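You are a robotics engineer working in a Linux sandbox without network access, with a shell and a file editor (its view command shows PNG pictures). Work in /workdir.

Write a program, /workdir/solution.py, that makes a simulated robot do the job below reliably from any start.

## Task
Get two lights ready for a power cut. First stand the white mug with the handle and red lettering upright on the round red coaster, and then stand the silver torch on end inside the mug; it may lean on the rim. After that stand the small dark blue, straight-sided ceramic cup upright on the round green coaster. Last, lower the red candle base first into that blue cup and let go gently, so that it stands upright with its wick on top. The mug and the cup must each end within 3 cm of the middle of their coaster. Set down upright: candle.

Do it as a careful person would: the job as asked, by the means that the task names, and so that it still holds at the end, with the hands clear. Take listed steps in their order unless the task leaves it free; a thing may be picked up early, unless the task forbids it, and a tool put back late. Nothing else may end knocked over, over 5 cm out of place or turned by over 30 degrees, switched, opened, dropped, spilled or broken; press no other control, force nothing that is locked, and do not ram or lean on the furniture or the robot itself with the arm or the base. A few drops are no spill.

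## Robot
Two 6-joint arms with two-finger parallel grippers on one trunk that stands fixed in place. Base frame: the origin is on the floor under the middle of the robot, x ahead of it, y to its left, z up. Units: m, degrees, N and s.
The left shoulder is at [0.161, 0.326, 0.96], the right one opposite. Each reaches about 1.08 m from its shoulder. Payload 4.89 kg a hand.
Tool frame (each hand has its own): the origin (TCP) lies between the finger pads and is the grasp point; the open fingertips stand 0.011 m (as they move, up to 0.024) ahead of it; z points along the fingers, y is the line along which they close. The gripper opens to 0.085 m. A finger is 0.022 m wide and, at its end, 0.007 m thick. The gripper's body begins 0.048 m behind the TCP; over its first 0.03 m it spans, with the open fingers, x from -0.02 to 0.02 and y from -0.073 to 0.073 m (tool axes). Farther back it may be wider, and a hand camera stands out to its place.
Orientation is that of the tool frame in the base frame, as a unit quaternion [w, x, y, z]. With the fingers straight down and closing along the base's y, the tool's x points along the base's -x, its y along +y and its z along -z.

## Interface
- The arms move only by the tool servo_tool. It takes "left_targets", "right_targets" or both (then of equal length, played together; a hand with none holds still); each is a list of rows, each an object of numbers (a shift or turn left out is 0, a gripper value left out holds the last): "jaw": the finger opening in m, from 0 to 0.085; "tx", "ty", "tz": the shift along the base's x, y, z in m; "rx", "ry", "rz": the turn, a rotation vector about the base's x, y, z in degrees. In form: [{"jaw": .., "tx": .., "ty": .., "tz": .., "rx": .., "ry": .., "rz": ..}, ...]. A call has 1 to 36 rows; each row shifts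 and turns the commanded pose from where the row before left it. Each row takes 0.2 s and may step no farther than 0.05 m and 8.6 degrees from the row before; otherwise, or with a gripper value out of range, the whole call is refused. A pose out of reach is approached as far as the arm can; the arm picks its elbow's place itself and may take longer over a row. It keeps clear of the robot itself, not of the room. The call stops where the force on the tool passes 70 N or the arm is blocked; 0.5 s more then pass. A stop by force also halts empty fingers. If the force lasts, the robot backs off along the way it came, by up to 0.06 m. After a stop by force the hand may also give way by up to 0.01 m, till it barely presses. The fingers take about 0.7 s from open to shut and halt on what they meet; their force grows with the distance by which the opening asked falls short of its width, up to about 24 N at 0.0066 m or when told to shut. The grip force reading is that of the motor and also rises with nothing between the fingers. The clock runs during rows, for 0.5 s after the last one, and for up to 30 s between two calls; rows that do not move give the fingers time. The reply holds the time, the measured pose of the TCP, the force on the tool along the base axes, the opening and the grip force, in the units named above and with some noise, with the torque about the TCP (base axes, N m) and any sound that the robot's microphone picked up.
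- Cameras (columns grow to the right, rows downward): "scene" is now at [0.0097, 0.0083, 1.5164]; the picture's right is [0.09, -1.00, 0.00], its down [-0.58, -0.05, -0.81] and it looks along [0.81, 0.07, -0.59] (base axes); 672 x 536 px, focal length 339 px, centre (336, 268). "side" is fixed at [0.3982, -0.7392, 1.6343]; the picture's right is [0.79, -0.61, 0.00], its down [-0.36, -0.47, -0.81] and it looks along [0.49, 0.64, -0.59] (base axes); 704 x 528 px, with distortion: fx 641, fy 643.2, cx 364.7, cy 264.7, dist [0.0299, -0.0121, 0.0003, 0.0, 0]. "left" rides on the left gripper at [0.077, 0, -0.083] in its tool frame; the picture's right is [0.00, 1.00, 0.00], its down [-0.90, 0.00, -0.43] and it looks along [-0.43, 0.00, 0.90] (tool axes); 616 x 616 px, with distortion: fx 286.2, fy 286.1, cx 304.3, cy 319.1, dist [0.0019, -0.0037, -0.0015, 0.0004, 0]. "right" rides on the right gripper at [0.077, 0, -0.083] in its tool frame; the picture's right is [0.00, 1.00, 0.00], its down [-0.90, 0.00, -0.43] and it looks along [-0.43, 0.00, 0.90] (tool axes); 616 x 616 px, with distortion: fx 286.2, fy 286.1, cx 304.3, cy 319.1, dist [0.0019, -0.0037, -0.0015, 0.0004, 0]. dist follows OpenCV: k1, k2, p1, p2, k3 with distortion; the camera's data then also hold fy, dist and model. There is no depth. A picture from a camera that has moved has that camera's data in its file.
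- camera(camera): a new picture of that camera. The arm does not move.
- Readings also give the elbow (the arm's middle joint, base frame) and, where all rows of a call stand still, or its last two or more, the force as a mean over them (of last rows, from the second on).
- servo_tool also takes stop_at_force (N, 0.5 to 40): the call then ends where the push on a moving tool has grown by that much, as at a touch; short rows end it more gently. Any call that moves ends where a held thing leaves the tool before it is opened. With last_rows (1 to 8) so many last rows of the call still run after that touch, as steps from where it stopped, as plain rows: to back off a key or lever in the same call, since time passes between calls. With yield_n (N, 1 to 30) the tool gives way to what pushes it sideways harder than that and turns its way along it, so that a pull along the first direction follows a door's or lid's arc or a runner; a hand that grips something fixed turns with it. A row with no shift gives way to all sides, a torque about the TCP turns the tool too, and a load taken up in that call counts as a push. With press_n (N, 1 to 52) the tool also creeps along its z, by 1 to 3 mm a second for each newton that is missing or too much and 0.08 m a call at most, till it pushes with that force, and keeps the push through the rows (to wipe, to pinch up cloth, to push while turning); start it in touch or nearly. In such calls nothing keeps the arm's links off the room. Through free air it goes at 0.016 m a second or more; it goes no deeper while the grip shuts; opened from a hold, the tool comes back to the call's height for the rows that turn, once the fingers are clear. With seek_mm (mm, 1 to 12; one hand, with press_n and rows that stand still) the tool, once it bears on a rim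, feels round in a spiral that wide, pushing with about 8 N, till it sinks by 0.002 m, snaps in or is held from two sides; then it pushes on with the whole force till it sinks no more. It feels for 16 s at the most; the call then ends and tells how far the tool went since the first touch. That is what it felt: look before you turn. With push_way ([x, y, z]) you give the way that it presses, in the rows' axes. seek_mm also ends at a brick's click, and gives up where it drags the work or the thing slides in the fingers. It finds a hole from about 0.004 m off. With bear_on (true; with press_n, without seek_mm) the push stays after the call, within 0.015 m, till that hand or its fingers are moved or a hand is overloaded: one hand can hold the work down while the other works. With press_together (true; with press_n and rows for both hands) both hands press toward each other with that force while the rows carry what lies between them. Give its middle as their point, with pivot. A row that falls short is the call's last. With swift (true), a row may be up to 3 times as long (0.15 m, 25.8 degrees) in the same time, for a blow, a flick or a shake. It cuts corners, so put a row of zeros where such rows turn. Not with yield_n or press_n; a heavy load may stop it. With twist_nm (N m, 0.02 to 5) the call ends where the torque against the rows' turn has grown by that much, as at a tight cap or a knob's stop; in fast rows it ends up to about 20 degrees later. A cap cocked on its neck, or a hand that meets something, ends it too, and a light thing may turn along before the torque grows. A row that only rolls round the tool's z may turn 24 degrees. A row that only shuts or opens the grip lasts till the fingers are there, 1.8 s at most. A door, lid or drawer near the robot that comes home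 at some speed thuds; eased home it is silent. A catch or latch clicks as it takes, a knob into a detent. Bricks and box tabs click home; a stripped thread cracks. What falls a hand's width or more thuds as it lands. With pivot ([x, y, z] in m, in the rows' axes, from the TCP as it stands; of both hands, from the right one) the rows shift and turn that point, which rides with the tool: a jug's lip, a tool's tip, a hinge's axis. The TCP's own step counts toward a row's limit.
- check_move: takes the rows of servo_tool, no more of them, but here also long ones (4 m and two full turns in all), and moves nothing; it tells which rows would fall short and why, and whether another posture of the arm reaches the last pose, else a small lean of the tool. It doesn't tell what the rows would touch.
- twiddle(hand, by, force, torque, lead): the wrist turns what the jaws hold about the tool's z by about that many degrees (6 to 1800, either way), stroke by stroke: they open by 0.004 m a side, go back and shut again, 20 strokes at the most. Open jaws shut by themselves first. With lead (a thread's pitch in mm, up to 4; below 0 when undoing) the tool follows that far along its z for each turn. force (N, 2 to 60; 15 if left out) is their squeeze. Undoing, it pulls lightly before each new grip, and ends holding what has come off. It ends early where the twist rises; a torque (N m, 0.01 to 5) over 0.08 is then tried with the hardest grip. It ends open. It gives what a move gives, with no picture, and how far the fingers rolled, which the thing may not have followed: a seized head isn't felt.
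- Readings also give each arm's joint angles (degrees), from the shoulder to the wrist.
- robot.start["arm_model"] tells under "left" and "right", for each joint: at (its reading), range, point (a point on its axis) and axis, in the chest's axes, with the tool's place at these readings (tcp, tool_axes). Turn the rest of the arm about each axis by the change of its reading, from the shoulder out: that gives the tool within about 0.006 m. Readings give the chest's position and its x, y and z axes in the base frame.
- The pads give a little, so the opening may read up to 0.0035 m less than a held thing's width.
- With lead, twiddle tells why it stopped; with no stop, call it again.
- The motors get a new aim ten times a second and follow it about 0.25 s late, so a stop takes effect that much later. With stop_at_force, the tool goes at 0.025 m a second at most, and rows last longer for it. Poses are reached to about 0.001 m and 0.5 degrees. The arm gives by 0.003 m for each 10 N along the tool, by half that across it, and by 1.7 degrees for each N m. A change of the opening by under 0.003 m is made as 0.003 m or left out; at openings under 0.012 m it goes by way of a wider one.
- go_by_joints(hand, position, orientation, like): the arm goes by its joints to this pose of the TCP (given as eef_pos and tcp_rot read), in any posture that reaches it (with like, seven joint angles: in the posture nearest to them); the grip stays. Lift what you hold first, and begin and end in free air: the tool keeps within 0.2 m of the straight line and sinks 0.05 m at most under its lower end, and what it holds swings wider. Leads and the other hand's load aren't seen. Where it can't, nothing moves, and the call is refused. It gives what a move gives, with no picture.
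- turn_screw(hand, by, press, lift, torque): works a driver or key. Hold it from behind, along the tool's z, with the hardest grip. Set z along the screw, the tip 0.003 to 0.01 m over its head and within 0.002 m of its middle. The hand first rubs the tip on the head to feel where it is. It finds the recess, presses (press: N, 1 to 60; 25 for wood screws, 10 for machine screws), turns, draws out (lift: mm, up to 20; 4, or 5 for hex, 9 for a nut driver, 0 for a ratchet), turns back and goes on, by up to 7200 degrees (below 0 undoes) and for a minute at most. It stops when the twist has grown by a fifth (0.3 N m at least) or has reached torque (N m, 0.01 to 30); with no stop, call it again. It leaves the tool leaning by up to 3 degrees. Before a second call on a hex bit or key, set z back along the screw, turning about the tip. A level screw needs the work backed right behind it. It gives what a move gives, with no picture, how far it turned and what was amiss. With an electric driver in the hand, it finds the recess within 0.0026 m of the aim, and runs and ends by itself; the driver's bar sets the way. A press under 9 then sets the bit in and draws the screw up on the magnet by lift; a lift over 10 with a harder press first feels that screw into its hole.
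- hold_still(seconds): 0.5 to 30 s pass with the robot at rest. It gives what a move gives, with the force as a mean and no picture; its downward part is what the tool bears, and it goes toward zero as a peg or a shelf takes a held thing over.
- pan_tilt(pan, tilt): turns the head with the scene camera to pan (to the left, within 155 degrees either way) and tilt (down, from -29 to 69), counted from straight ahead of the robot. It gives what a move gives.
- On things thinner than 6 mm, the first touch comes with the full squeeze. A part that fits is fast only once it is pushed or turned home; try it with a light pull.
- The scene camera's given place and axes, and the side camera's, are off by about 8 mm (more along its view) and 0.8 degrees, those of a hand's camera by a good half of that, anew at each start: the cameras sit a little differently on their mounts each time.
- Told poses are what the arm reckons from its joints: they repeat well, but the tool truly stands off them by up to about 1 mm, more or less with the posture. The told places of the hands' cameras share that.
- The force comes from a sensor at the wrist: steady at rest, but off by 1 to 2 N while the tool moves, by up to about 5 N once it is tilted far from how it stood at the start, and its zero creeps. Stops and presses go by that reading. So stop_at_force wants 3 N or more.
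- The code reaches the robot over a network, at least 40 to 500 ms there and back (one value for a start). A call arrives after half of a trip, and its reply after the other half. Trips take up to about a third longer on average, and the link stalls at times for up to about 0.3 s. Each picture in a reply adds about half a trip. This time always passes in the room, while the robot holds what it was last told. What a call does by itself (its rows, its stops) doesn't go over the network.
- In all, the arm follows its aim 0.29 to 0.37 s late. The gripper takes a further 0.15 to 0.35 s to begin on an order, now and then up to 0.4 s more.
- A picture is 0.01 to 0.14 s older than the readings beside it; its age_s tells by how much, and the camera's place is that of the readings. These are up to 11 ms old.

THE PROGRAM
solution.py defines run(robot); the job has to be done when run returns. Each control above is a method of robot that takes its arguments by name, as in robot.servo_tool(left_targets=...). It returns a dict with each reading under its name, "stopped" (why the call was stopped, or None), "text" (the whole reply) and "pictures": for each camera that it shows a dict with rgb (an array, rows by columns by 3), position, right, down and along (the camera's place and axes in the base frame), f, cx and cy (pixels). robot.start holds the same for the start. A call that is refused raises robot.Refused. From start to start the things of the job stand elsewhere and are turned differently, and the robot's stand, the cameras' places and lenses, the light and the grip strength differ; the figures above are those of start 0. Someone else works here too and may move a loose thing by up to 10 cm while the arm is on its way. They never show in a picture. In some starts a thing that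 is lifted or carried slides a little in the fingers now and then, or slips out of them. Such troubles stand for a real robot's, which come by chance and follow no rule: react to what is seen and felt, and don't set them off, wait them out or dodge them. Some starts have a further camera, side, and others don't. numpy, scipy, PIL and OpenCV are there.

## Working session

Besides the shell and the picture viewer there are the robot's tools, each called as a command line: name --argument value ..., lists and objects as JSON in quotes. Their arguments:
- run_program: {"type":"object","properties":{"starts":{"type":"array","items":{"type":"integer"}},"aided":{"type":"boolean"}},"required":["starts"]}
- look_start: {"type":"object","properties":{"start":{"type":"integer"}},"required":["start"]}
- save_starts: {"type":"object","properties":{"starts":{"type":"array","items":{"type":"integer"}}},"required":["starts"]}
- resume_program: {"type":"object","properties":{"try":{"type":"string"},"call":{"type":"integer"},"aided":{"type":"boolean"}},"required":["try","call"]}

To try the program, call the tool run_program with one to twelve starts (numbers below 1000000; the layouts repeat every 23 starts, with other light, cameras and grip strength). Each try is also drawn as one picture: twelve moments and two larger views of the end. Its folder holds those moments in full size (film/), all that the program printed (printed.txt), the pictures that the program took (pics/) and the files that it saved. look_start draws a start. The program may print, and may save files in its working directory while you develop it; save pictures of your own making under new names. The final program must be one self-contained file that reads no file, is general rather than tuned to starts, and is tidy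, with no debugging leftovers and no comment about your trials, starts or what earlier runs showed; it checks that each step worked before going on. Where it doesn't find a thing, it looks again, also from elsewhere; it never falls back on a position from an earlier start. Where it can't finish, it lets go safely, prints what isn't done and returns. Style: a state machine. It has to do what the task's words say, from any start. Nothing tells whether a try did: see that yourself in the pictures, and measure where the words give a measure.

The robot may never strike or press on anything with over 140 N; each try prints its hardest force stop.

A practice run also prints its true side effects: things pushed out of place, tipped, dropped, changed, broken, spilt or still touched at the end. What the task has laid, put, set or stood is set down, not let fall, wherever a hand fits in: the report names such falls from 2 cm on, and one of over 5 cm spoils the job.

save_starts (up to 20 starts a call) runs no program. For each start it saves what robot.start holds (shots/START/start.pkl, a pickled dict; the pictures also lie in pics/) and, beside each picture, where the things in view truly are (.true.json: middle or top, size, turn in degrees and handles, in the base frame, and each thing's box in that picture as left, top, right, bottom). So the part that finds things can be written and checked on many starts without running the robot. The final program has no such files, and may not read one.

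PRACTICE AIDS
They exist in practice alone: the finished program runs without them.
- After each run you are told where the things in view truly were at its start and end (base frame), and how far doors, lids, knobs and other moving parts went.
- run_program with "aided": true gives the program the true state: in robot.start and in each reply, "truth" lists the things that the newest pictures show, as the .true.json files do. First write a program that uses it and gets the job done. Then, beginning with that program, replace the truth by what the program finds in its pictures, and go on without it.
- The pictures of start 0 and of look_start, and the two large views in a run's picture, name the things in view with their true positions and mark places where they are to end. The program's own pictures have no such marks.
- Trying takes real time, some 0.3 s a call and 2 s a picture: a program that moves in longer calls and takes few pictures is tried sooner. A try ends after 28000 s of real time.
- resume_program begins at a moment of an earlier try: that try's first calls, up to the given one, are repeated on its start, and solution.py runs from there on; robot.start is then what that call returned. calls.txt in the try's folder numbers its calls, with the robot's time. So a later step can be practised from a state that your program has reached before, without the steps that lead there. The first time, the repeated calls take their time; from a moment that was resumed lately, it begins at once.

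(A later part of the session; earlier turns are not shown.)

```bash
cd /workdir; cat > summ.py <<'E'
import json,glob,pickle,numpy as np
for s in range(40):
    th={}
    for f in glob.glob(f'shots/{s}/pics/*.true.json'):
        for t in json.load(open(f))['things']:
            if 'centre' in t: th[(t['name'],tuple(t['centre']))]=t
    st=pickle.load(open(f'shots/{s}/start.pkl','rb'))
    print(s, 'L',st['left_eef_pos'],'R',st['right_eef_pos'], 'chest',st['chest position'], st['head pan, tilt'], list(st['pictures']))
    if s<24:
      for k,t in sorted(th.items()):
        print('    ',t['name'],t['centre'],t.get('size'),t.get('yaw'),t.get('tilt'),t.get('foot_top_z'))
E
python summ.py
```

```text
0 L [0.3896, 0.577, 1.2336] R [0.4901, -0.2716, 1.197] chest [-0.0002, 0.0, 0.96] [5.0, 35.9] ['scene', 'right', 'left', 'side']
     coaster [0.786, -0.339, 0.913] [0.092, 0.092, 0.006] -80.0 0 [0.91, 0.916]
     coaster [0.974, -0.135, 0.913] [0.092, 0.092, 0.006] 64.0 0 [0.91, 0.916]
     fridge door [0.595, 0.778, 1.373] None None None None
     lettered mug [0.849, 0.265, 0.998] [0.119, 0.08, 0.098] -118.0 0 [0.949, 1.047]
     pillar candle [0.665, -0.293, 0.955] [0.052, 0.052, 0.09] -9.0 0 [0.91, 1.0]
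     ramekin [0.968, -0.308, 0.933] [0.084, 0.084, 0.045] 116.0 0 [0.91, 0.955]
     torch [0.724, -0.168, 0.932] [0.167, 0.044, 0.044] 58.0 0 [0.91, 0.954]
1 L [0.4156, 0.5562, 1.1861] R [0.4699, -0.3048, 1.1957] chest [0.0002, 0.0, 0.9599] [-6.5, 33.7] ['scene', 'right', 'left', 'side']
     coaster [0.899, -0.326, 0.913] [0.092, 0.092, 0.006] -93.0 0 [0.91, 0.916]
     coaster [1.009, -0.189, 0.913] [0.092, 0.092, 0.006] -35.0 0 [0.91, 0.916]
     fridge door [0.644, 0.728, 1.373] None None None None
     lettered mug [0.899, 0.216, 0.998] [0.119, 0.08, 0.098] -118.0 0 [0.949, 1.047]
     pillar candle [0.791, -0.382, 0.955] [0.052, 0.052, 0.09] -47.0 0 [0.91, 1.0]
     ramekin [1.096, -0.336, 0.933] [0.084, 0.084, 0.045] -75.0 0 [0.91, 0.955]
     torch [0.75, -0.191, 0.932] [0.167, 0.044, 0.044] -46.0 0 [0.91, 0.954]
2 L [0.4966, 0.2604, 1.2035] R [0.5513, -0.2859, 1.1797] chest [0.0001, 0.0, 0.9601] [13.2, 36.4] ['scene', 'right', 'left', 'side']
     coaster [0.76, -0.228, 0.913] [0.092, 0.092, 0.006] -96.0 0 [0.91, 0.916]
     coaster [0.868, 0.032, 0.913] [0.092, 0.092, 0.006] -48.0 0 [0.91, 0.916]
     cocoa sachet [0.683, 0.154, 0.912] [0.075, 0.105, 0.004] -90.0 0 [0.91, 0.914]
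     cocoa sachet [0.767, 0.169, 0.917] [0.075, 0.105, 0.004] -115.0 0 [0.914, 0.919]
     cocoa sachet [0.799, 0.202, 0.912] [0.075, 0.105, 0.004] -82.0 0 [0.91, 0.914]
     coffee machine espresso key [0.857, 0.49, 1.178] None None None None
     coffee machine power key [0.857, 0.49, 1.207] None None None None
     coffee machine rinse key [0.857, 0.377, 1.207] None None None None
     coffee strength dial [0.845, 0.432, 1.17] None None None None
     lettered mug [0.799, 0.415, 0.998] [0.119, 0.08, 0.098] -118.0 0 [0.949, 1.047]
     pillar candle [0.624, -0.138, 0.955] [0.052, 0.052, 0.09] 179.0 0 [0.91, 1.0]
     ramekin [0.903, -0.184, 0.933] [0.084, 0.084, 0.045] 90.0 0 [0.91, 0.955]
     steam knob [0.845, 0.347, 1.15] None None None None
     torch [0.667, -0.064, 0.932] [0.167, 0.044, 0.044] -8.0 0 [0.91, 0.954]
3 L [0.538, 0.1578, 1.1707] R [0.4514, -0.3338, 1.1841] chest [0.0, -0.0, 0.9601] [-6.0, 29.7] ['scene', 'right', 'left', 'side']
     coaster [0.835, -0.365, 0.913] [0.092, 0.092, 0.006] 86.0 0 [0.91, 0.916]
     coaster [0.947, -0.175, 0.913] [0.092, 0.092, 0.006] -89.0 0 [0.91, 0.916]
     cocoa sachet [0.683, -0.046, 0.912] [0.075, 0.105, 0.004] -90.0 0 [0.91, 0.914]
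     cocoa sachet [0.767, -0.031, 0.917] [0.075, 0.105, 0.004] -115.0 0 [0.914, 0.919]
     cocoa sachet [0.799, 0.002, 0.912] [0.075, 0.105, 0.004] -82.0 0 [0.91, 0.914]
     coffee machine [0.925, 0.208, 1.077] [0.293, 0.37, 0.335] -90.0 0 [0.91, 1.245]
     coffee machine rinse key [0.856, 0.177, 1.207] None None None None
     coffee strength dial [0.845, 0.232, 1.17] None None None None
     dregs box [0.948, 0.149, 0.995] [0.074, 0.08, 0.11] -90.0 0 [0.94, 1.05]
     lettered mug [0.799, 0.216, 0.998] [0.119, 0.08, 0.098] -118.0 0 [0.949, 1.047]
     pillar candle [0.6, -0.196, 0.955] [0.052, 0.052, 0.09] 32.0 0 [0.91, 1.0]
     ramekin [1.003, -0.368, 0.933] [0.084, 0.084, 0.045] -81.0 0 [0.91, 0.955]
     steam knob [0.845, 0.147, 1.15] None None None None
     torch [0.69, -0.227, 0.932] [0.167, 0.044, 0.044] -79.0 0 [0.91, 0.954]
4 L [0.3637, 0.6707, 1.1794] R [0.3796, -0.0814, 1.2328] chest [-0.0002, -0.0, 0.96] [5.7, 41.9] ['scene', 'right', 'left', 'side']
     coaster [0.815, -0.063, 0.913] [0.092, 0.092, 0.006] -121.0 0 [0.91, 0.916]
     coaster [0.962, 0.171, 0.913] [0.092, 0.092, 0.006] 61.0 0 [0.91, 0.916]
     lettered mug [0.849, 0.565, 0.998] [0.119, 0.08, 0.098] -118.0 0 [0.949, 1.047]
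     pillar candle [0.7, -0.067, 0.955] [0.052, 0.052, 0.09] -63.0 0 [0.91, 1.0]
     ramekin [1.016, -0.024, 0.933] [0.084, 0.084, 0.045] 0.0 0 [0.91, 0.955]
     torch [0.722, 0.12, 0.932] [0.167, 0.044, 0.044] -44.0 0 [0.91, 0.954]
5 L [0.3955, 0.6065, 1.2411] R [0.4418, -0.1737, 1.2296] chest [0.0, 0.0, 0.9599] [-1.4, 35.5] ['scene', 'right', 'left', 'side']
     coaster [0.986, -0.116, 0.913] [0.092, 0.092, 0.006] -36.0 0 [0.91, 0.916]
     coaster [1.031, 0.074, 0.913] [0.092, 0.092, 0.006] -78.0 0 [0.91, 0.916]
     fridge door [0.644, 0.878, 1.373] None None None None
     lettered mug [0.899, 0.366, 0.998] [0.119, 0.08, 0.098] -118.0 0 [0.949, 1.047]
     pillar candle [0.738, -0.277, 0.955] [0.052, 0.052, 0.09] 153.0 0 [0.91, 1.0]
     ramekin [1.092, -0.247, 0.933] [0.084, 0.084, 0.045] 19.0 0 [0.91, 0.955]
     torch [0.748, -0.128, 0.932] [0.167, 0.044, 0.044] -128.0 0 [0.91, 0.954]
6 L [0.1469, 0.7901, 1.2154] R [0.4738, 0.0238, 1.1741] chest [0.0001, 0.0001, 0.9601] [38.4, 44.2] ['scene', 'right', 'left', 'side']
     coaster [0.757, 0.679, 0.913] [0.092, 0.092, 0.006] 50.0 0 [0.91, 0.916]
     coaster [0.858, 0.402, 0.913] [0.092, 0.092, 0.006] -127.0 0 [0.91, 0.916]
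     coffee machine espresso key [0.436, 0.987, 1.178] None None None None
     coffee machine power key [0.436, 0.987, 1.207] None None None None
     coffee machine rinse key [0.516, 0.908, 1.207] None None None None
     coffee strength dial [0.469, 0.938, 1.17] None None None None
     fridge door [-0.094, 1.076, 1.373] None None None None
     lettered mug [0.448, 0.894, 0.998] [0.119, 0.08, 0.098] -73.0 0 [0.949, 1.047]
     pillar candle [0.872, 0.548, 0.955] [0.052, 0.052, 0.09] 120.0 0 [0.91, 1.0]
     ramekin [0.95, 0.658, 0.933] [0.084, 0.084, 0.045] -154.0 0 [0.91, 0.955]
     steam knob [0.529, 0.878, 1.15] None None None None
     torch [0.653, 0.516, 0.932] [0.167, 0.044, 0.044] 91.0 0 [0.91, 0.954]
7 L [0.4089, 0.5771, 1.218] R [0.5082, -0.2361, 1.2236] chest [0.0, 0.0, 0.96] [9.0, 35.6] ['scene', 'right', 'left', 'side']
     coaster [0.816, -0.251, 0.913] [0.092, 0.092, 0.006] 88.0 0 [0.91, 0.916]
     coaster [0.859, -0.102, 0.913] [0.092, 0.092, 0.006] -77.0 0 [0.91, 0.916]
     fridge door [0.545, 0.828, 1.373] None None None None
     lettered mug [0.799, 0.315, 0.998] [0.119, 0.08, 0.098] -118.0 0 [0.949, 1.047]
     pillar candle [0.718, -0.294, 0.955] [0.052, 0.052, 0.09] 109.0 0 [0.91, 1.0]
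     ramekin [0.955, -0.326, 0.933] [0.084, 0.084, 0.045] -160.0 0 [0.91, 0.955]
     torch [0.642, -0.095, 0.932] [0.167, 0.044, 0.044] -171.0 0 [0.91, 0.954]
8 L [0.4259, 0.5761, 1.2158] R [0.4207, -0.2192, 1.2654] chest [0.0002, -0.0001, 0.96] [6.5, 32.3] ['scene', 'right', 'left', 'side']
     coaster [0.869, -0.295, 0.913] [0.092, 0.092, 0.006] -64.0 0 [0.91, 0.916]
     coaster [0.995, -0.102, 0.913] [0.092, 0.092, 0.006] 125.0 0 [0.91, 0.916]
     fridge door [0.645, 0.828, 1.373] None None None None
     lettered mug [0.899, 0.315, 0.998] [0.119, 0.08, 0.098] -118.0 0 [0.949, 1.047]
     pillar candle [0.696, -0.354, 0.955] [0.052, 0.052, 0.09] -99.0 0 [0.91, 1.0]
     ramekin [1.003, -0.268, 0.933] [0.084, 0.084, 0.045] 72.0 0 [0.91, 0.955]
     torch [0.794, -0.122, 0.932] [0.167, 0.044, 0.044] 124.0 0 [0.91, 0.954]
9 L [0.4036, 0.5484, 1.2116] R [0.5733, -0.3524, 1.1671] chest [0.0001, 0.0001, 0.96] [-4.7, 41.3] ['scene', 'right', 'left', 'side']
     coaster [0.827, -0.384, 0.913] [0.092, 0.092, 0.006] -7.0 0 [0.91, 0.916]
     coaster [0.993, -0.185, 0.913] [0.092, 0.092, 0.006] 77.0 0 [0.91, 0.916]
     cocoa sachet [0.683, -0.046, 0.912] [0.075, 0.105, 0.004] -90.0 0 [0.91, 0.914]
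     fridge door [0.544, 0.728, 1.373] None None None None
     lettered mug [0.799, 0.216, 0.998] [0.119, 0.08, 0.098] -118.0 0 [0.949, 1.047]
     pillar candle [0.679, -0.358, 0.955] [0.052, 0.052, 0.09] 31.0 0 [0.91, 1.0]
     ramekin [1.042, -0.421, 0.933] [0.084, 0.084, 0.045] 147.0 0 [0.91, 0.955]
     torch [0.663, -0.248, 0.932] [0.167, 0.044, 0.044] -150.0 0 [0.91, 0.954]
10 L [0.5336, 0.1716, 1.1874] R [0.4949, -0.263, 1.1935] chest [-0.0, -0.0001, 0.9601] [-7.8, 40.5] ['scene', 'right', 'left', 'side']
     coaster [0.807, -0.291, 0.913] [0.092, 0.092, 0.006] -166.0 0 [0.91, 0.916]
     coaster [0.93, -0.134, 0.913] [0.092, 0.092, 0.006] 146.0 0 [0.91, 0.916]
     cocoa sachet [0.683, 0.054, 0.912] [0.075, 0.105, 0.004] -90.0 0 [0.91, 0.914]
     cocoa sachet [0.767, 0.069, 0.917] [0.075, 0.105, 0.004] -115.0 0 [0.914, 0.919]
     cocoa sachet [0.799, 0.102, 0.912] [0.075, 0.105, 0.004] -82.0 0 [0.91, 0.914]
     coffee machine espresso key [0.857, 0.39, 1.178] None None None None
     coffee machine power key [0.857, 0.39, 1.207] None None None None
     coffee machine rinse key [0.857, 0.277, 1.207] None None None None
     coffee strength dial [0.845, 0.332, 1.17] None None None None
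     lettered mug [0.799, 0.315, 0.998] [0.119, 0.08, 0.098] -118.0 0 [0.949, 1.047]
     pillar candle [0.695, -0.343, 0.955] [0.052, 0.052, 0.09] -29.0 0 [0.91, 1.0]
     ramekin [1.071, -0.322, 0.933] [0.084, 0.084, 0.045] -48.0 0 [0.91, 0.955]
     steam knob [0.845, 0.247, 1.15] None None None None
     torch [0.637, -0.211, 0.932] [0.167, 0.044, 0.044] 18.0 0 [0.91, 0.954]
11 L [0.5617, 0.3936, 1.1754] R [0.4723, -0.0461, 1.1718] chest [0.0001, -0.0001, 0.9599] [17.8, 47.1] ['scene', 'right', 'left', 'side']
     coaster [0.841, 0.06, 0.913] [0.092, 0.092, 0.006] -170.0 0 [0.91, 0.916]
     coaster [0.894, 0.204, 0.913] [0.092, 0.092, 0.006] -99.0 0 [0.91, 0.916]
     cocoa sachet [0.683, 0.354, 0.912] [0.075, 0.105, 0.004] -90.0 0 [0.91, 0.914]
     cocoa sachet [0.767, 0.369, 0.917] [0.075, 0.105, 0.004] -115.0 0 [0.914, 0.919]
     cocoa sachet [0.799, 0.402, 0.912] [0.075, 0.105, 0.004] -82.0 0 [0.91, 0.914]
     coffee machine espresso key [0.857, 0.69, 1.178] None None None None
     coffee machine long coffee key [0.857, 0.69, 1.149] None None None None
     coffee machine rinse key [0.857, 0.577, 1.207] None None None None
     coffee strength dial [0.845, 0.632, 1.17] None None None None
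     lettered mug [0.799, 0.615, 0.998] [0.119, 0.08, 0.098] -118.0 0 [0.949, 1.047]
     pillar candle [0.63, 0.041, 0.955] [0.052, 0.052, 0.09] 135.0 0 [0.91, 1.0]
     ramekin [1.02, -0.021, 0.933] [0.084, 0.084, 0.045] -142.0 0 [0.91, 0.955]
     steam knob [0.845, 0.547, 1.15] None None None None
     torch [0.671, 0.165, 0.932] [0.167, 0.044, 0.044] 37.0 0 [0.91, 0.954]
12 L [0.4049, 0.5509, 1.2531] R [0.4695, -0.3057, 1.2101] chest [-0.0001, 0.0001, 0.96] [-1.6, 44.1] ['scene', 'right', 'left', 'side']
     coaster [0.781, -0.37, 0.913] [0.092, 0.092, 0.006] 29.0 0 [0.91, 0.916]
     coaster [0.864, -0.197, 0.913] [0.092, 0.092, 0.006] 107.0 0 [0.91, 0.916]
     cocoa sachet [0.683, -0.046, 0.912] [0.075, 0.105, 0.004] -90.0 0 [0.91, 0.914]
     fridge door [0.544, 0.728, 1.373] None None None None
     lettered mug [0.799, 0.216, 0.998] [0.119, 0.08, 0.098] -118.0 0 [0.949, 1.047]
     pillar candle [0.65, -0.332, 0.955] [0.052, 0.052, 0.09] -116.0 0 [0.91, 1.0]
     ramekin [0.96, -0.379, 0.933] [0.084, 0.084, 0.045] 4.0 0 [0.91, 0.955]
     torch [0.757, -0.203, 0.932] [0.167, 0.044, 0.044] -96.0 0 [0.91, 0.954]
13 L [0.4089, 0.5572, 1.1932] R [0.5107, -0.4083, 1.2542] chest [-0.0001, 0.0001, 0.9602] [2.6, 26.3] ['scene', 'right', 'left', 'side']
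     coaster [0.888, -0.358, 0.913] [0.092, 0.092, 0.006] 89.0 0 [0.91, 0.916]
     coaster [0.953, -0.144, 0.913] [0.092, 0.092, 0.006] 53.0 0 [0.91, 0.916]
     fridge door [0.595, 0.778, 1.373] None None None None
     lettered mug [0.849, 0.265, 0.998] [0.119, 0.08, 0.098] -118.0 0 [0.949, 1.047]
     pillar candle [0.733, -0.394, 0.955] [0.052, 0.052, 0.09] -6.0 0 [0.91, 1.0]
     ramekin [1.007, -0.36, 0.933] [0.084, 0.084, 0.045] -132.0 0 [0.91, 0.955]
     torch [0.691, -0.224, 0.932] [0.167, 0.044, 0.044] 45.0 0 [0.91, 0.954]
14 L [0.4301, 0.2, 1.2543] R [0.4423, -0.1702, 1.2427] chest [0.0001, 0.0001, 0.96] [8.9, 44.1] ['scene', 'right', 'left', 'side']
     coaster [0.663, -0.167, 0.913] [0.092, 0.092, 0.006] 8.0 0 [0.91, 0.916]
     coaster [1.015, -0.013, 0.913] [0.092, 0.092, 0.006] 111.0 0 [0.91, 0.916]
     lettered mug [0.849, 0.365, 0.998] [0.119, 0.08, 0.098] -118.0 0 [0.949, 1.047]
     pillar candle [0.65, -0.26, 0.955] [0.052, 0.052, 0.09] 4.0 0 [0.91, 1.0]
     ramekin [1.025, -0.246, 0.933] [0.084, 0.084, 0.045] 121.0 0 [0.91, 0.955]
     torch [0.799, -0.046, 0.932] [0.167, 0.044, 0.044] -55.0 0 [0.91, 0.954]
15 L [0.4229, 0.5412, 1.2104] R [0.5781, -0.338, 1.1854] chest [0.0, 0.0001, 0.9599] [-1.9, 30.0] ['scene', 'right', 'left', 'side']
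     coaster [0.828, -0.429, 0.913] [0.092, 0.092, 0.006] 171.0 0 [0.91, 0.916]
     coaster [0.853, -0.175, 0.913] [0.092, 0.092, 0.006] -102.0 0 [0.91, 0.916]
     cocoa sachet [0.683, -0.046, 0.912] [0.075, 0.105, 0.004] -90.0 0 [0.91, 0.914]
     cocoa sachet [0.767, -0.031, 0.917] [0.075, 0.105, 0.004] -115.0 0 [0.914, 0.919]
     fridge door [0.545, 0.728, 1.373] None None None None
     lettered mug [0.799, 0.215, 0.998] [0.119, 0.08, 0.098] -118.0 0 [0.949, 1.047]
     pillar candle [0.699, -0.386, 0.955] [0.052, 0.052, 0.09] -88.0 0 [0.91, 1.0]
     ramekin [0.949, -0.368, 0.933] [0.084, 0.084, 0.045] 112.0 0 [0.91, 0.955]
     torch [0.697, -0.155, 0.932] [0.167, 0.044, 0.044] -14.0 0 [0.91, 0.954]
16 L [0.3816, -0.0696, 1.1441] R [0.4218, -0.4837, 1.2399] chest [0.0, -0.0002, 0.9599] [-50.3, 46.1] ['scene', 'right', 'left', 'side']
     coaster [0.42, -0.745, 0.913] [0.092, 0.092, 0.006] -35.0 0 [0.91, 0.916]
     coaster [0.697, -0.684, 0.913] [0.092, 0.092, 0.006] -174.0 0 [0.91, 0.916]
     cocoa sachet [0.556, -0.48, 0.912] [0.075, 0.105, 0.004] -135.0 0 [0.91, 0.914]
     cocoa sachet [0.626, -0.529, 0.917] [0.075, 0.105, 0.004] -160.0 0 [0.914, 0.919]
     cocoa sachet [0.673, -0.528, 0.912] [0.075, 0.105, 0.004] -127.0 0 [0.91, 0.914]
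     coffee machine rinse key [0.837, -0.445, 1.207] None None None None
     lettered mug [0.824, -0.377, 0.998] [0.119, 0.08, 0.098] -163.0 0 [0.949, 1.047]
     pillar candle [0.252, -0.723, 0.955] [0.052, 0.052, 0.09] 138.0 0 [0.91, 1.0]
     ramekin [0.604, -0.851, 0.933] [0.084, 0.084, 0.045] 75.0 0 [0.91, 0.955]
     steam knob [0.808, -0.458, 1.15] None None None None
     torch [0.439, -0.598, 0.932] [0.167, 0.044, 0.044] -49.0 0 [0.91, 0.954]
17 L [0.2754, 0.3865, 1.2482] R [0.4741, 0.0025, 1.1446] chest [-0.0, 0.0001, 0.9601] [35.7, 35.1] ['scene', 'right', 'left', 'side']
     coaster [0.738, 0.596, 0.913] [0.092, 0.092, 0.006] 161.0 0 [0.91, 0.916]
     coaster [0.837, 0.383, 0.913] [0.092, 0.092, 0.006] 87.0 0 [0.91, 0.916]
     lettered mug [0.413, 0.859, 0.998] [0.119, 0.08, 0.098] -73.0 0 [0.949, 1.047]
     pillar candle [0.65, 0.363, 0.955] [0.052, 0.052, 0.09] 29.0 0 [0.91, 1.0]
     ramekin [0.927, 0.515, 0.933] [0.084, 0.084, 0.045] -50.0 0 [0.91, 0.955]
     torch [0.59, 0.477, 0.932] [0.167, 0.044, 0.044] -161.0 0 [0.91, 0.954]
18 L [0.4197, 0.5489, 1.1734] R [0.4606, -0.3195, 1.2225] chest [-0.0001, -0.0001, 0.9601] [-5.6, 28.5] ['scene', 'right', 'left', 'side']
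     coaster [0.888, -0.401, 0.913] [0.092, 0.092, 0.006] -131.0 0 [0.91, 0.916]
     coaster [0.908, -0.227, 0.913] [0.092, 0.092, 0.006] 179.0 0 [0.91, 0.916]
     fridge door [0.644, 0.728, 1.373] None None None None
     lettered mug [0.899, 0.216, 0.998] [0.119, 0.08, 0.098] -118.0 0 [0.949, 1.047]
     pillar candle [0.741, -0.349, 0.955] [0.052, 0.052, 0.09] -79.0 0 [0.91, 1.0]
     ramekin [1.087, -0.345, 0.933] [0.084, 0.084, 0.045] 67.0 0 [0.91, 0.955]
     torch [0.756, -0.208, 0.932] [0.167, 0.044, 0.044] 4.0 0 [0.91, 0.954]
19 L [0.4362, 0.1866, 1.2382] R [0.4226, -0.2163, 1.2561] chest [-0.0, -0.0, 0.9601] [4.0, 32.8] ['scene', 'right', 'left', 'side']
     coaster [0.813, -0.236, 0.913] [0.092, 0.092, 0.006] -131.0 0 [0.91, 0.916]
     coaster [0.883, -0.08, 0.913] [0.092, 0.092, 0.006] 42.0 0 [0.91, 0.916]
     cocoa sachet [0.683, 0.054, 0.912] [0.075, 0.105, 0.004] -90.0 0 [0.91, 0.914]
     coffee machine rinse key [0.857, 0.277, 1.207] None None None None
     coffee strength dial [0.845, 0.332, 1.17] None None None None
     lettered mug [0.799, 0.315, 0.998] [0.119, 0.08, 0.098] -118.0 0 [0.949, 1.047]
     pillar candle [0.607, -0.266, 0.955] [0.052, 0.052, 0.09] 10.0 0 [0.91, 1.0]
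     ramekin [1.046, -0.309, 0.933] [0.084, 0.084, 0.045] 171.0 0 [0.91, 0.955]
     steam knob [0.845, 0.247, 1.15] None None None None
     torch [0.654, -0.093, 0.932] [0.167, 0.044, 0.044] 143.0 0 [0.91, 0.954]
20 L [0.4054, 0.5565, 1.2325] R [0.4612, -0.3182, 1.2333] chest [0.0001, -0.0001, 0.9601] [-9.4, 36.4] ['scene', 'right', 'left', 'side']
     coaster [0.813, -0.299, 0.913] [0.092, 0.092, 0.006] -57.0 0 [0.91, 0.916]
     coaster [0.959, -0.198, 0.913] [0.092, 0.092, 0.006] 17.0 0 [0.91, 0.916]
     fridge door [0.544, 0.728, 1.373] None None None None
     lettered mug [0.799, 0.216, 0.998] [0.119, 0.08, 0.098] -118.0 0 [0.949, 1.047]
     pillar candle [0.671, -0.416, 0.955] [0.052, 0.052, 0.09] 41.0 0 [0.91, 1.0]
     ramekin [0.993, -0.362, 0.933] [0.084, 0.084, 0.045] -28.0 0 [0.91, 0.955]
     torch [0.592, -0.081, 0.932] [0.167, 0.044, 0.044] -83.0 0 [0.91, 0.954]
21 L [0.4507, 0.148, 1.2412] R [0.4909, -0.2699, 1.2399] chest [-0.0002, 0.0001, 0.96] [1.5, 24.6] ['scene', 'right', 'left', 'side']
     coaster [0.95, -0.078, 0.913] [0.092, 0.092, 0.006] -97.0 0 [0.91, 0.916]
     coaster [0.964, -0.372, 0.913] [0.092, 0.092, 0.006] -171.0 0 [0.91, 0.916]
     lettered mug [0.849, 0.265, 0.998] [0.119, 0.08, 0.098] -118.0 0 [0.949, 1.047]
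     pillar candle [0.653, -0.371, 0.955] [0.052, 0.052, 0.09] -63.0 0 [0.91, 1.0]
     ramekin [1.093, -0.377, 0.933] [0.084, 0.084, 0.045] -104.0 0 [0.91, 0.955]
     torch [0.795, -0.227, 0.932] [0.167, 0.044, 0.044] 57.0 0 [0.91, 0.954]
22 L [0.4596, 0.116, 1.2205] R [0.5566, -0.446, 1.211] chest [-0.0001, 0.0001, 0.96] [-6.5, 42.4] ['scene', 'right', 'left', 'side']
     coaster [0.835, -0.392, 0.913] [0.092, 0.092, 0.006] -160.0 0 [0.91, 0.916]
     coaster [0.944, -0.192, 0.913] [0.092, 0.092, 0.006] 61.0 0 [0.91, 0.916]
     cocoa sachet [0.683, -0.046, 0.912] [0.075, 0.105, 0.004] -90.0 0 [0.91, 0.914]
     coffee machine espresso key [0.856, 0.29, 1.178] None None None None
     coffee machine power key [0.856, 0.29, 1.207] None None None None
     coffee machine rinse key [0.856, 0.177, 1.207] None None None None
     coffee strength dial [0.845, 0.232, 1.17] None None None None
     lettered mug [0.799, 0.216, 0.998] [0.119, 0.08, 0.098] -118.0 0 [0.949, 1.047]
     pillar candle [0.641, -0.455, 0.955] [0.052, 0.052, 0.09] -12.0 0 [0.91, 1.0]
     ramekin [0.797, -0.212, 0.933] [0.084, 0.084, 0.045] 63.0 0 [0.91, 0.955]
     steam knob [0.845, 0.147, 1.15] None None None None
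     torch [0.652, -0.259, 0.932] [0.167, 0.044, 0.044] 43.0 0 [0.91, 0.954]
23 L [0.3863, 0.5795, 1.2269] R [0.5196, -0.3099, 1.204] chest [-0.0001, 0.0, 0.96] [-3.8, 23.8] ['scene', 'right', 'left', 'side']
     coaster [0.786, -0.339, 0.913] [0.092, 0.092, 0.006] -80.0 0 [0.91, 0.916]
     coaster [0.974, -0.135, 0.913] [0.092, 0.092, 0.006] 64.0 0 [0.91, 0.916]
     fridge door [0.595, 0.778, 1.373] None None None None
     lettered mug [0.849, 0.265, 0.998] [0.119, 0.08, 0.098] -118.0 0 [0.949, 1.047]
     pillar candle [0.665, -0.293, 0.955] [0.052, 0.052, 0.09] -9.0 0 [0.91, 1.0]
     ramekin [0.968, -0.308, 0.933] [0.084, 0.084, 0.045] 116.0 0 [0.91, 0.955]
     torch [0.724, -0.168, 0.932] [0.167, 0.044, 0.044] 58.0 0 [0.91, 0.954]
24 L [0.406, 0.56, 1.1956] R [0.4627, -0.3167, 1.2609] chest [0.0001, -0.0001, 0.9601] [-2.6, 37.6] ['scene', 'right', 'left', 'side']
25 L [0.3733, 0.6232, 1.2429] R [0.4378, -0.1824, 1.2251] chest [0.0, -0.0001, 0.9597] [10.3, 29.8] ['scene', 'right', 'left', 'side']
26 L [0.4131, 0.5537, 1.1746] R [0.5142, -0.4044, 1.1891] chest [0.0, 0.0001, 0.9599] [2.5, 31.0] ['scene', 'right', 'left', 'side']
27 L [0.5501, 0.3694, 1.1956] R [0.4603, -0.1138, 1.2005] chest [-0.0, -0.0, 0.9599] [20.9, 35.3] ['scene', 'right', 'left', 'side']
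28 L [0.3819, 0.6104, 1.227] R [0.4304, -0.1987, 1.2384] chest [-0.0001, 0.0002, 0.96] [6.4, 38.1] ['scene', 'right', 'left', 'side']
29 L [0.1511, 0.793, 1.2217] R [0.3885, 0.0004, 1.2275] chest [0.0001, -0.0002, 0.96] [37.0, 24.8] ['scene', 'right', 'left', 'side']
30 L [0.386, 0.5869, 1.2353] R [0.4822, -0.2856, 1.2434] chest [0.0002, 0.0001, 0.9599] [9.7, 43.9] ['scene', 'right', 'left', 'side']
31 L [0.3803, 0.5918, 1.2737] R [0.5038, -0.3449, 1.2039] chest [-0.0001, 0.0001, 0.96] [-2.6, 36.9] ['scene', 'right', 'left', 'side']
32 L [0.4082, 0.5456, 1.2296] R [0.4386, -0.3493, 1.2734] chest [0.0001, 0.0001, 0.9599] [1.4, 32.6] ['scene', 'right', 'left', 'side']
33 L [0.4671, 0.0829, 1.1773] R [0.4603, -0.3201, 1.1773] chest [0.0001, -0.0001, 0.96] [1.5, 44.0] ['scene', 'right', 'left', 'side']
34 L [0.4339, 0.3555, 1.2334] R [0.3859, -0.0425, 1.2054] chest [-0.0001, -0.0, 0.9598] [17.9, 45.7] ['scene', 'right', 'left', 'side']
35 L [0.4187, 0.5433, 1.1795] R [0.5743, -0.4915, 1.19] chest [-0.0, -0.0001, 0.9601] [-3.0, 26.4] ['scene', 'right', 'left', 'side']
36 L [0.3979, 0.5631, 1.2451] R [0.5551, -0.3068, 1.2128] chest [0.0001, 0.0001, 0.96] [-9.3, 41.6] ['scene', 'right', 'left', 'side']
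37 L [0.5123, 0.227, 1.2128] R [0.494, -0.2647, 1.2283] chest [0.0001, 0.0, 0.9601] [-3.6, 30.3] ['scene', 'right', 'left', 'side']
38 L [0.4036, 0.5513, 1.2391] R [0.5528, -0.4439, 1.2048] chest [-0.0, 0.0001, 0.9601] [-2.3, 42.4] ['scene', 'right', 'left', 'side']
39 L [0.3807, -0.076, 1.145] R [0.3618, -0.4278, 1.2628] chest [0.0002, 0.0, 0.96] [-35.7, 29.9] ['scene', 'right', 'left', 'side']
```

```bash
cd /workdir; mkdir -p view; cat > mont.py <<'E'
import pickle,numpy as np,cv2,sys
def mont(ims,cols,name,scale=1):
    ims=[cv2.resize(i,None,fx=scale,fy=scale,interpolation=cv2.INTER_AREA if scale<1 else cv2.INTER_CUBIC) if scale!=1 else i for i in ims]
    h=max(i.shape[0] for i in ims); w=max(i.shape[1] for i in ims)
    rows=(len(ims)+cols-1)//cols
    out=np.zeros((rows*h,cols*w,3),np.uint8)
    for k,i in enumerate(ims):
        out[k//cols*h:k//cols*h+i.shape[0],k%cols*w:k%cols*w+i.shape[1]]=i
    cv2.imwrite(name,out[...,::-1])
if __name__=='__main__':
  for cam in ['scene','side']:
    for b in range(4):
        ims=[]
        for s in range(b*6,b*6+6):
            st=pickle.load(open(f'shots/{s}/start.pkl','rb'))
            im=st['pictures'][cam]['rgb'].copy()
            cv2.putText(im,str(s),(10,30),0,1,(255,255,0),2)
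            ims.append(im)
        mont(ims,3,f'view/{cam}{b}.png')
E
python mont.py
```

```text
(no output)
```

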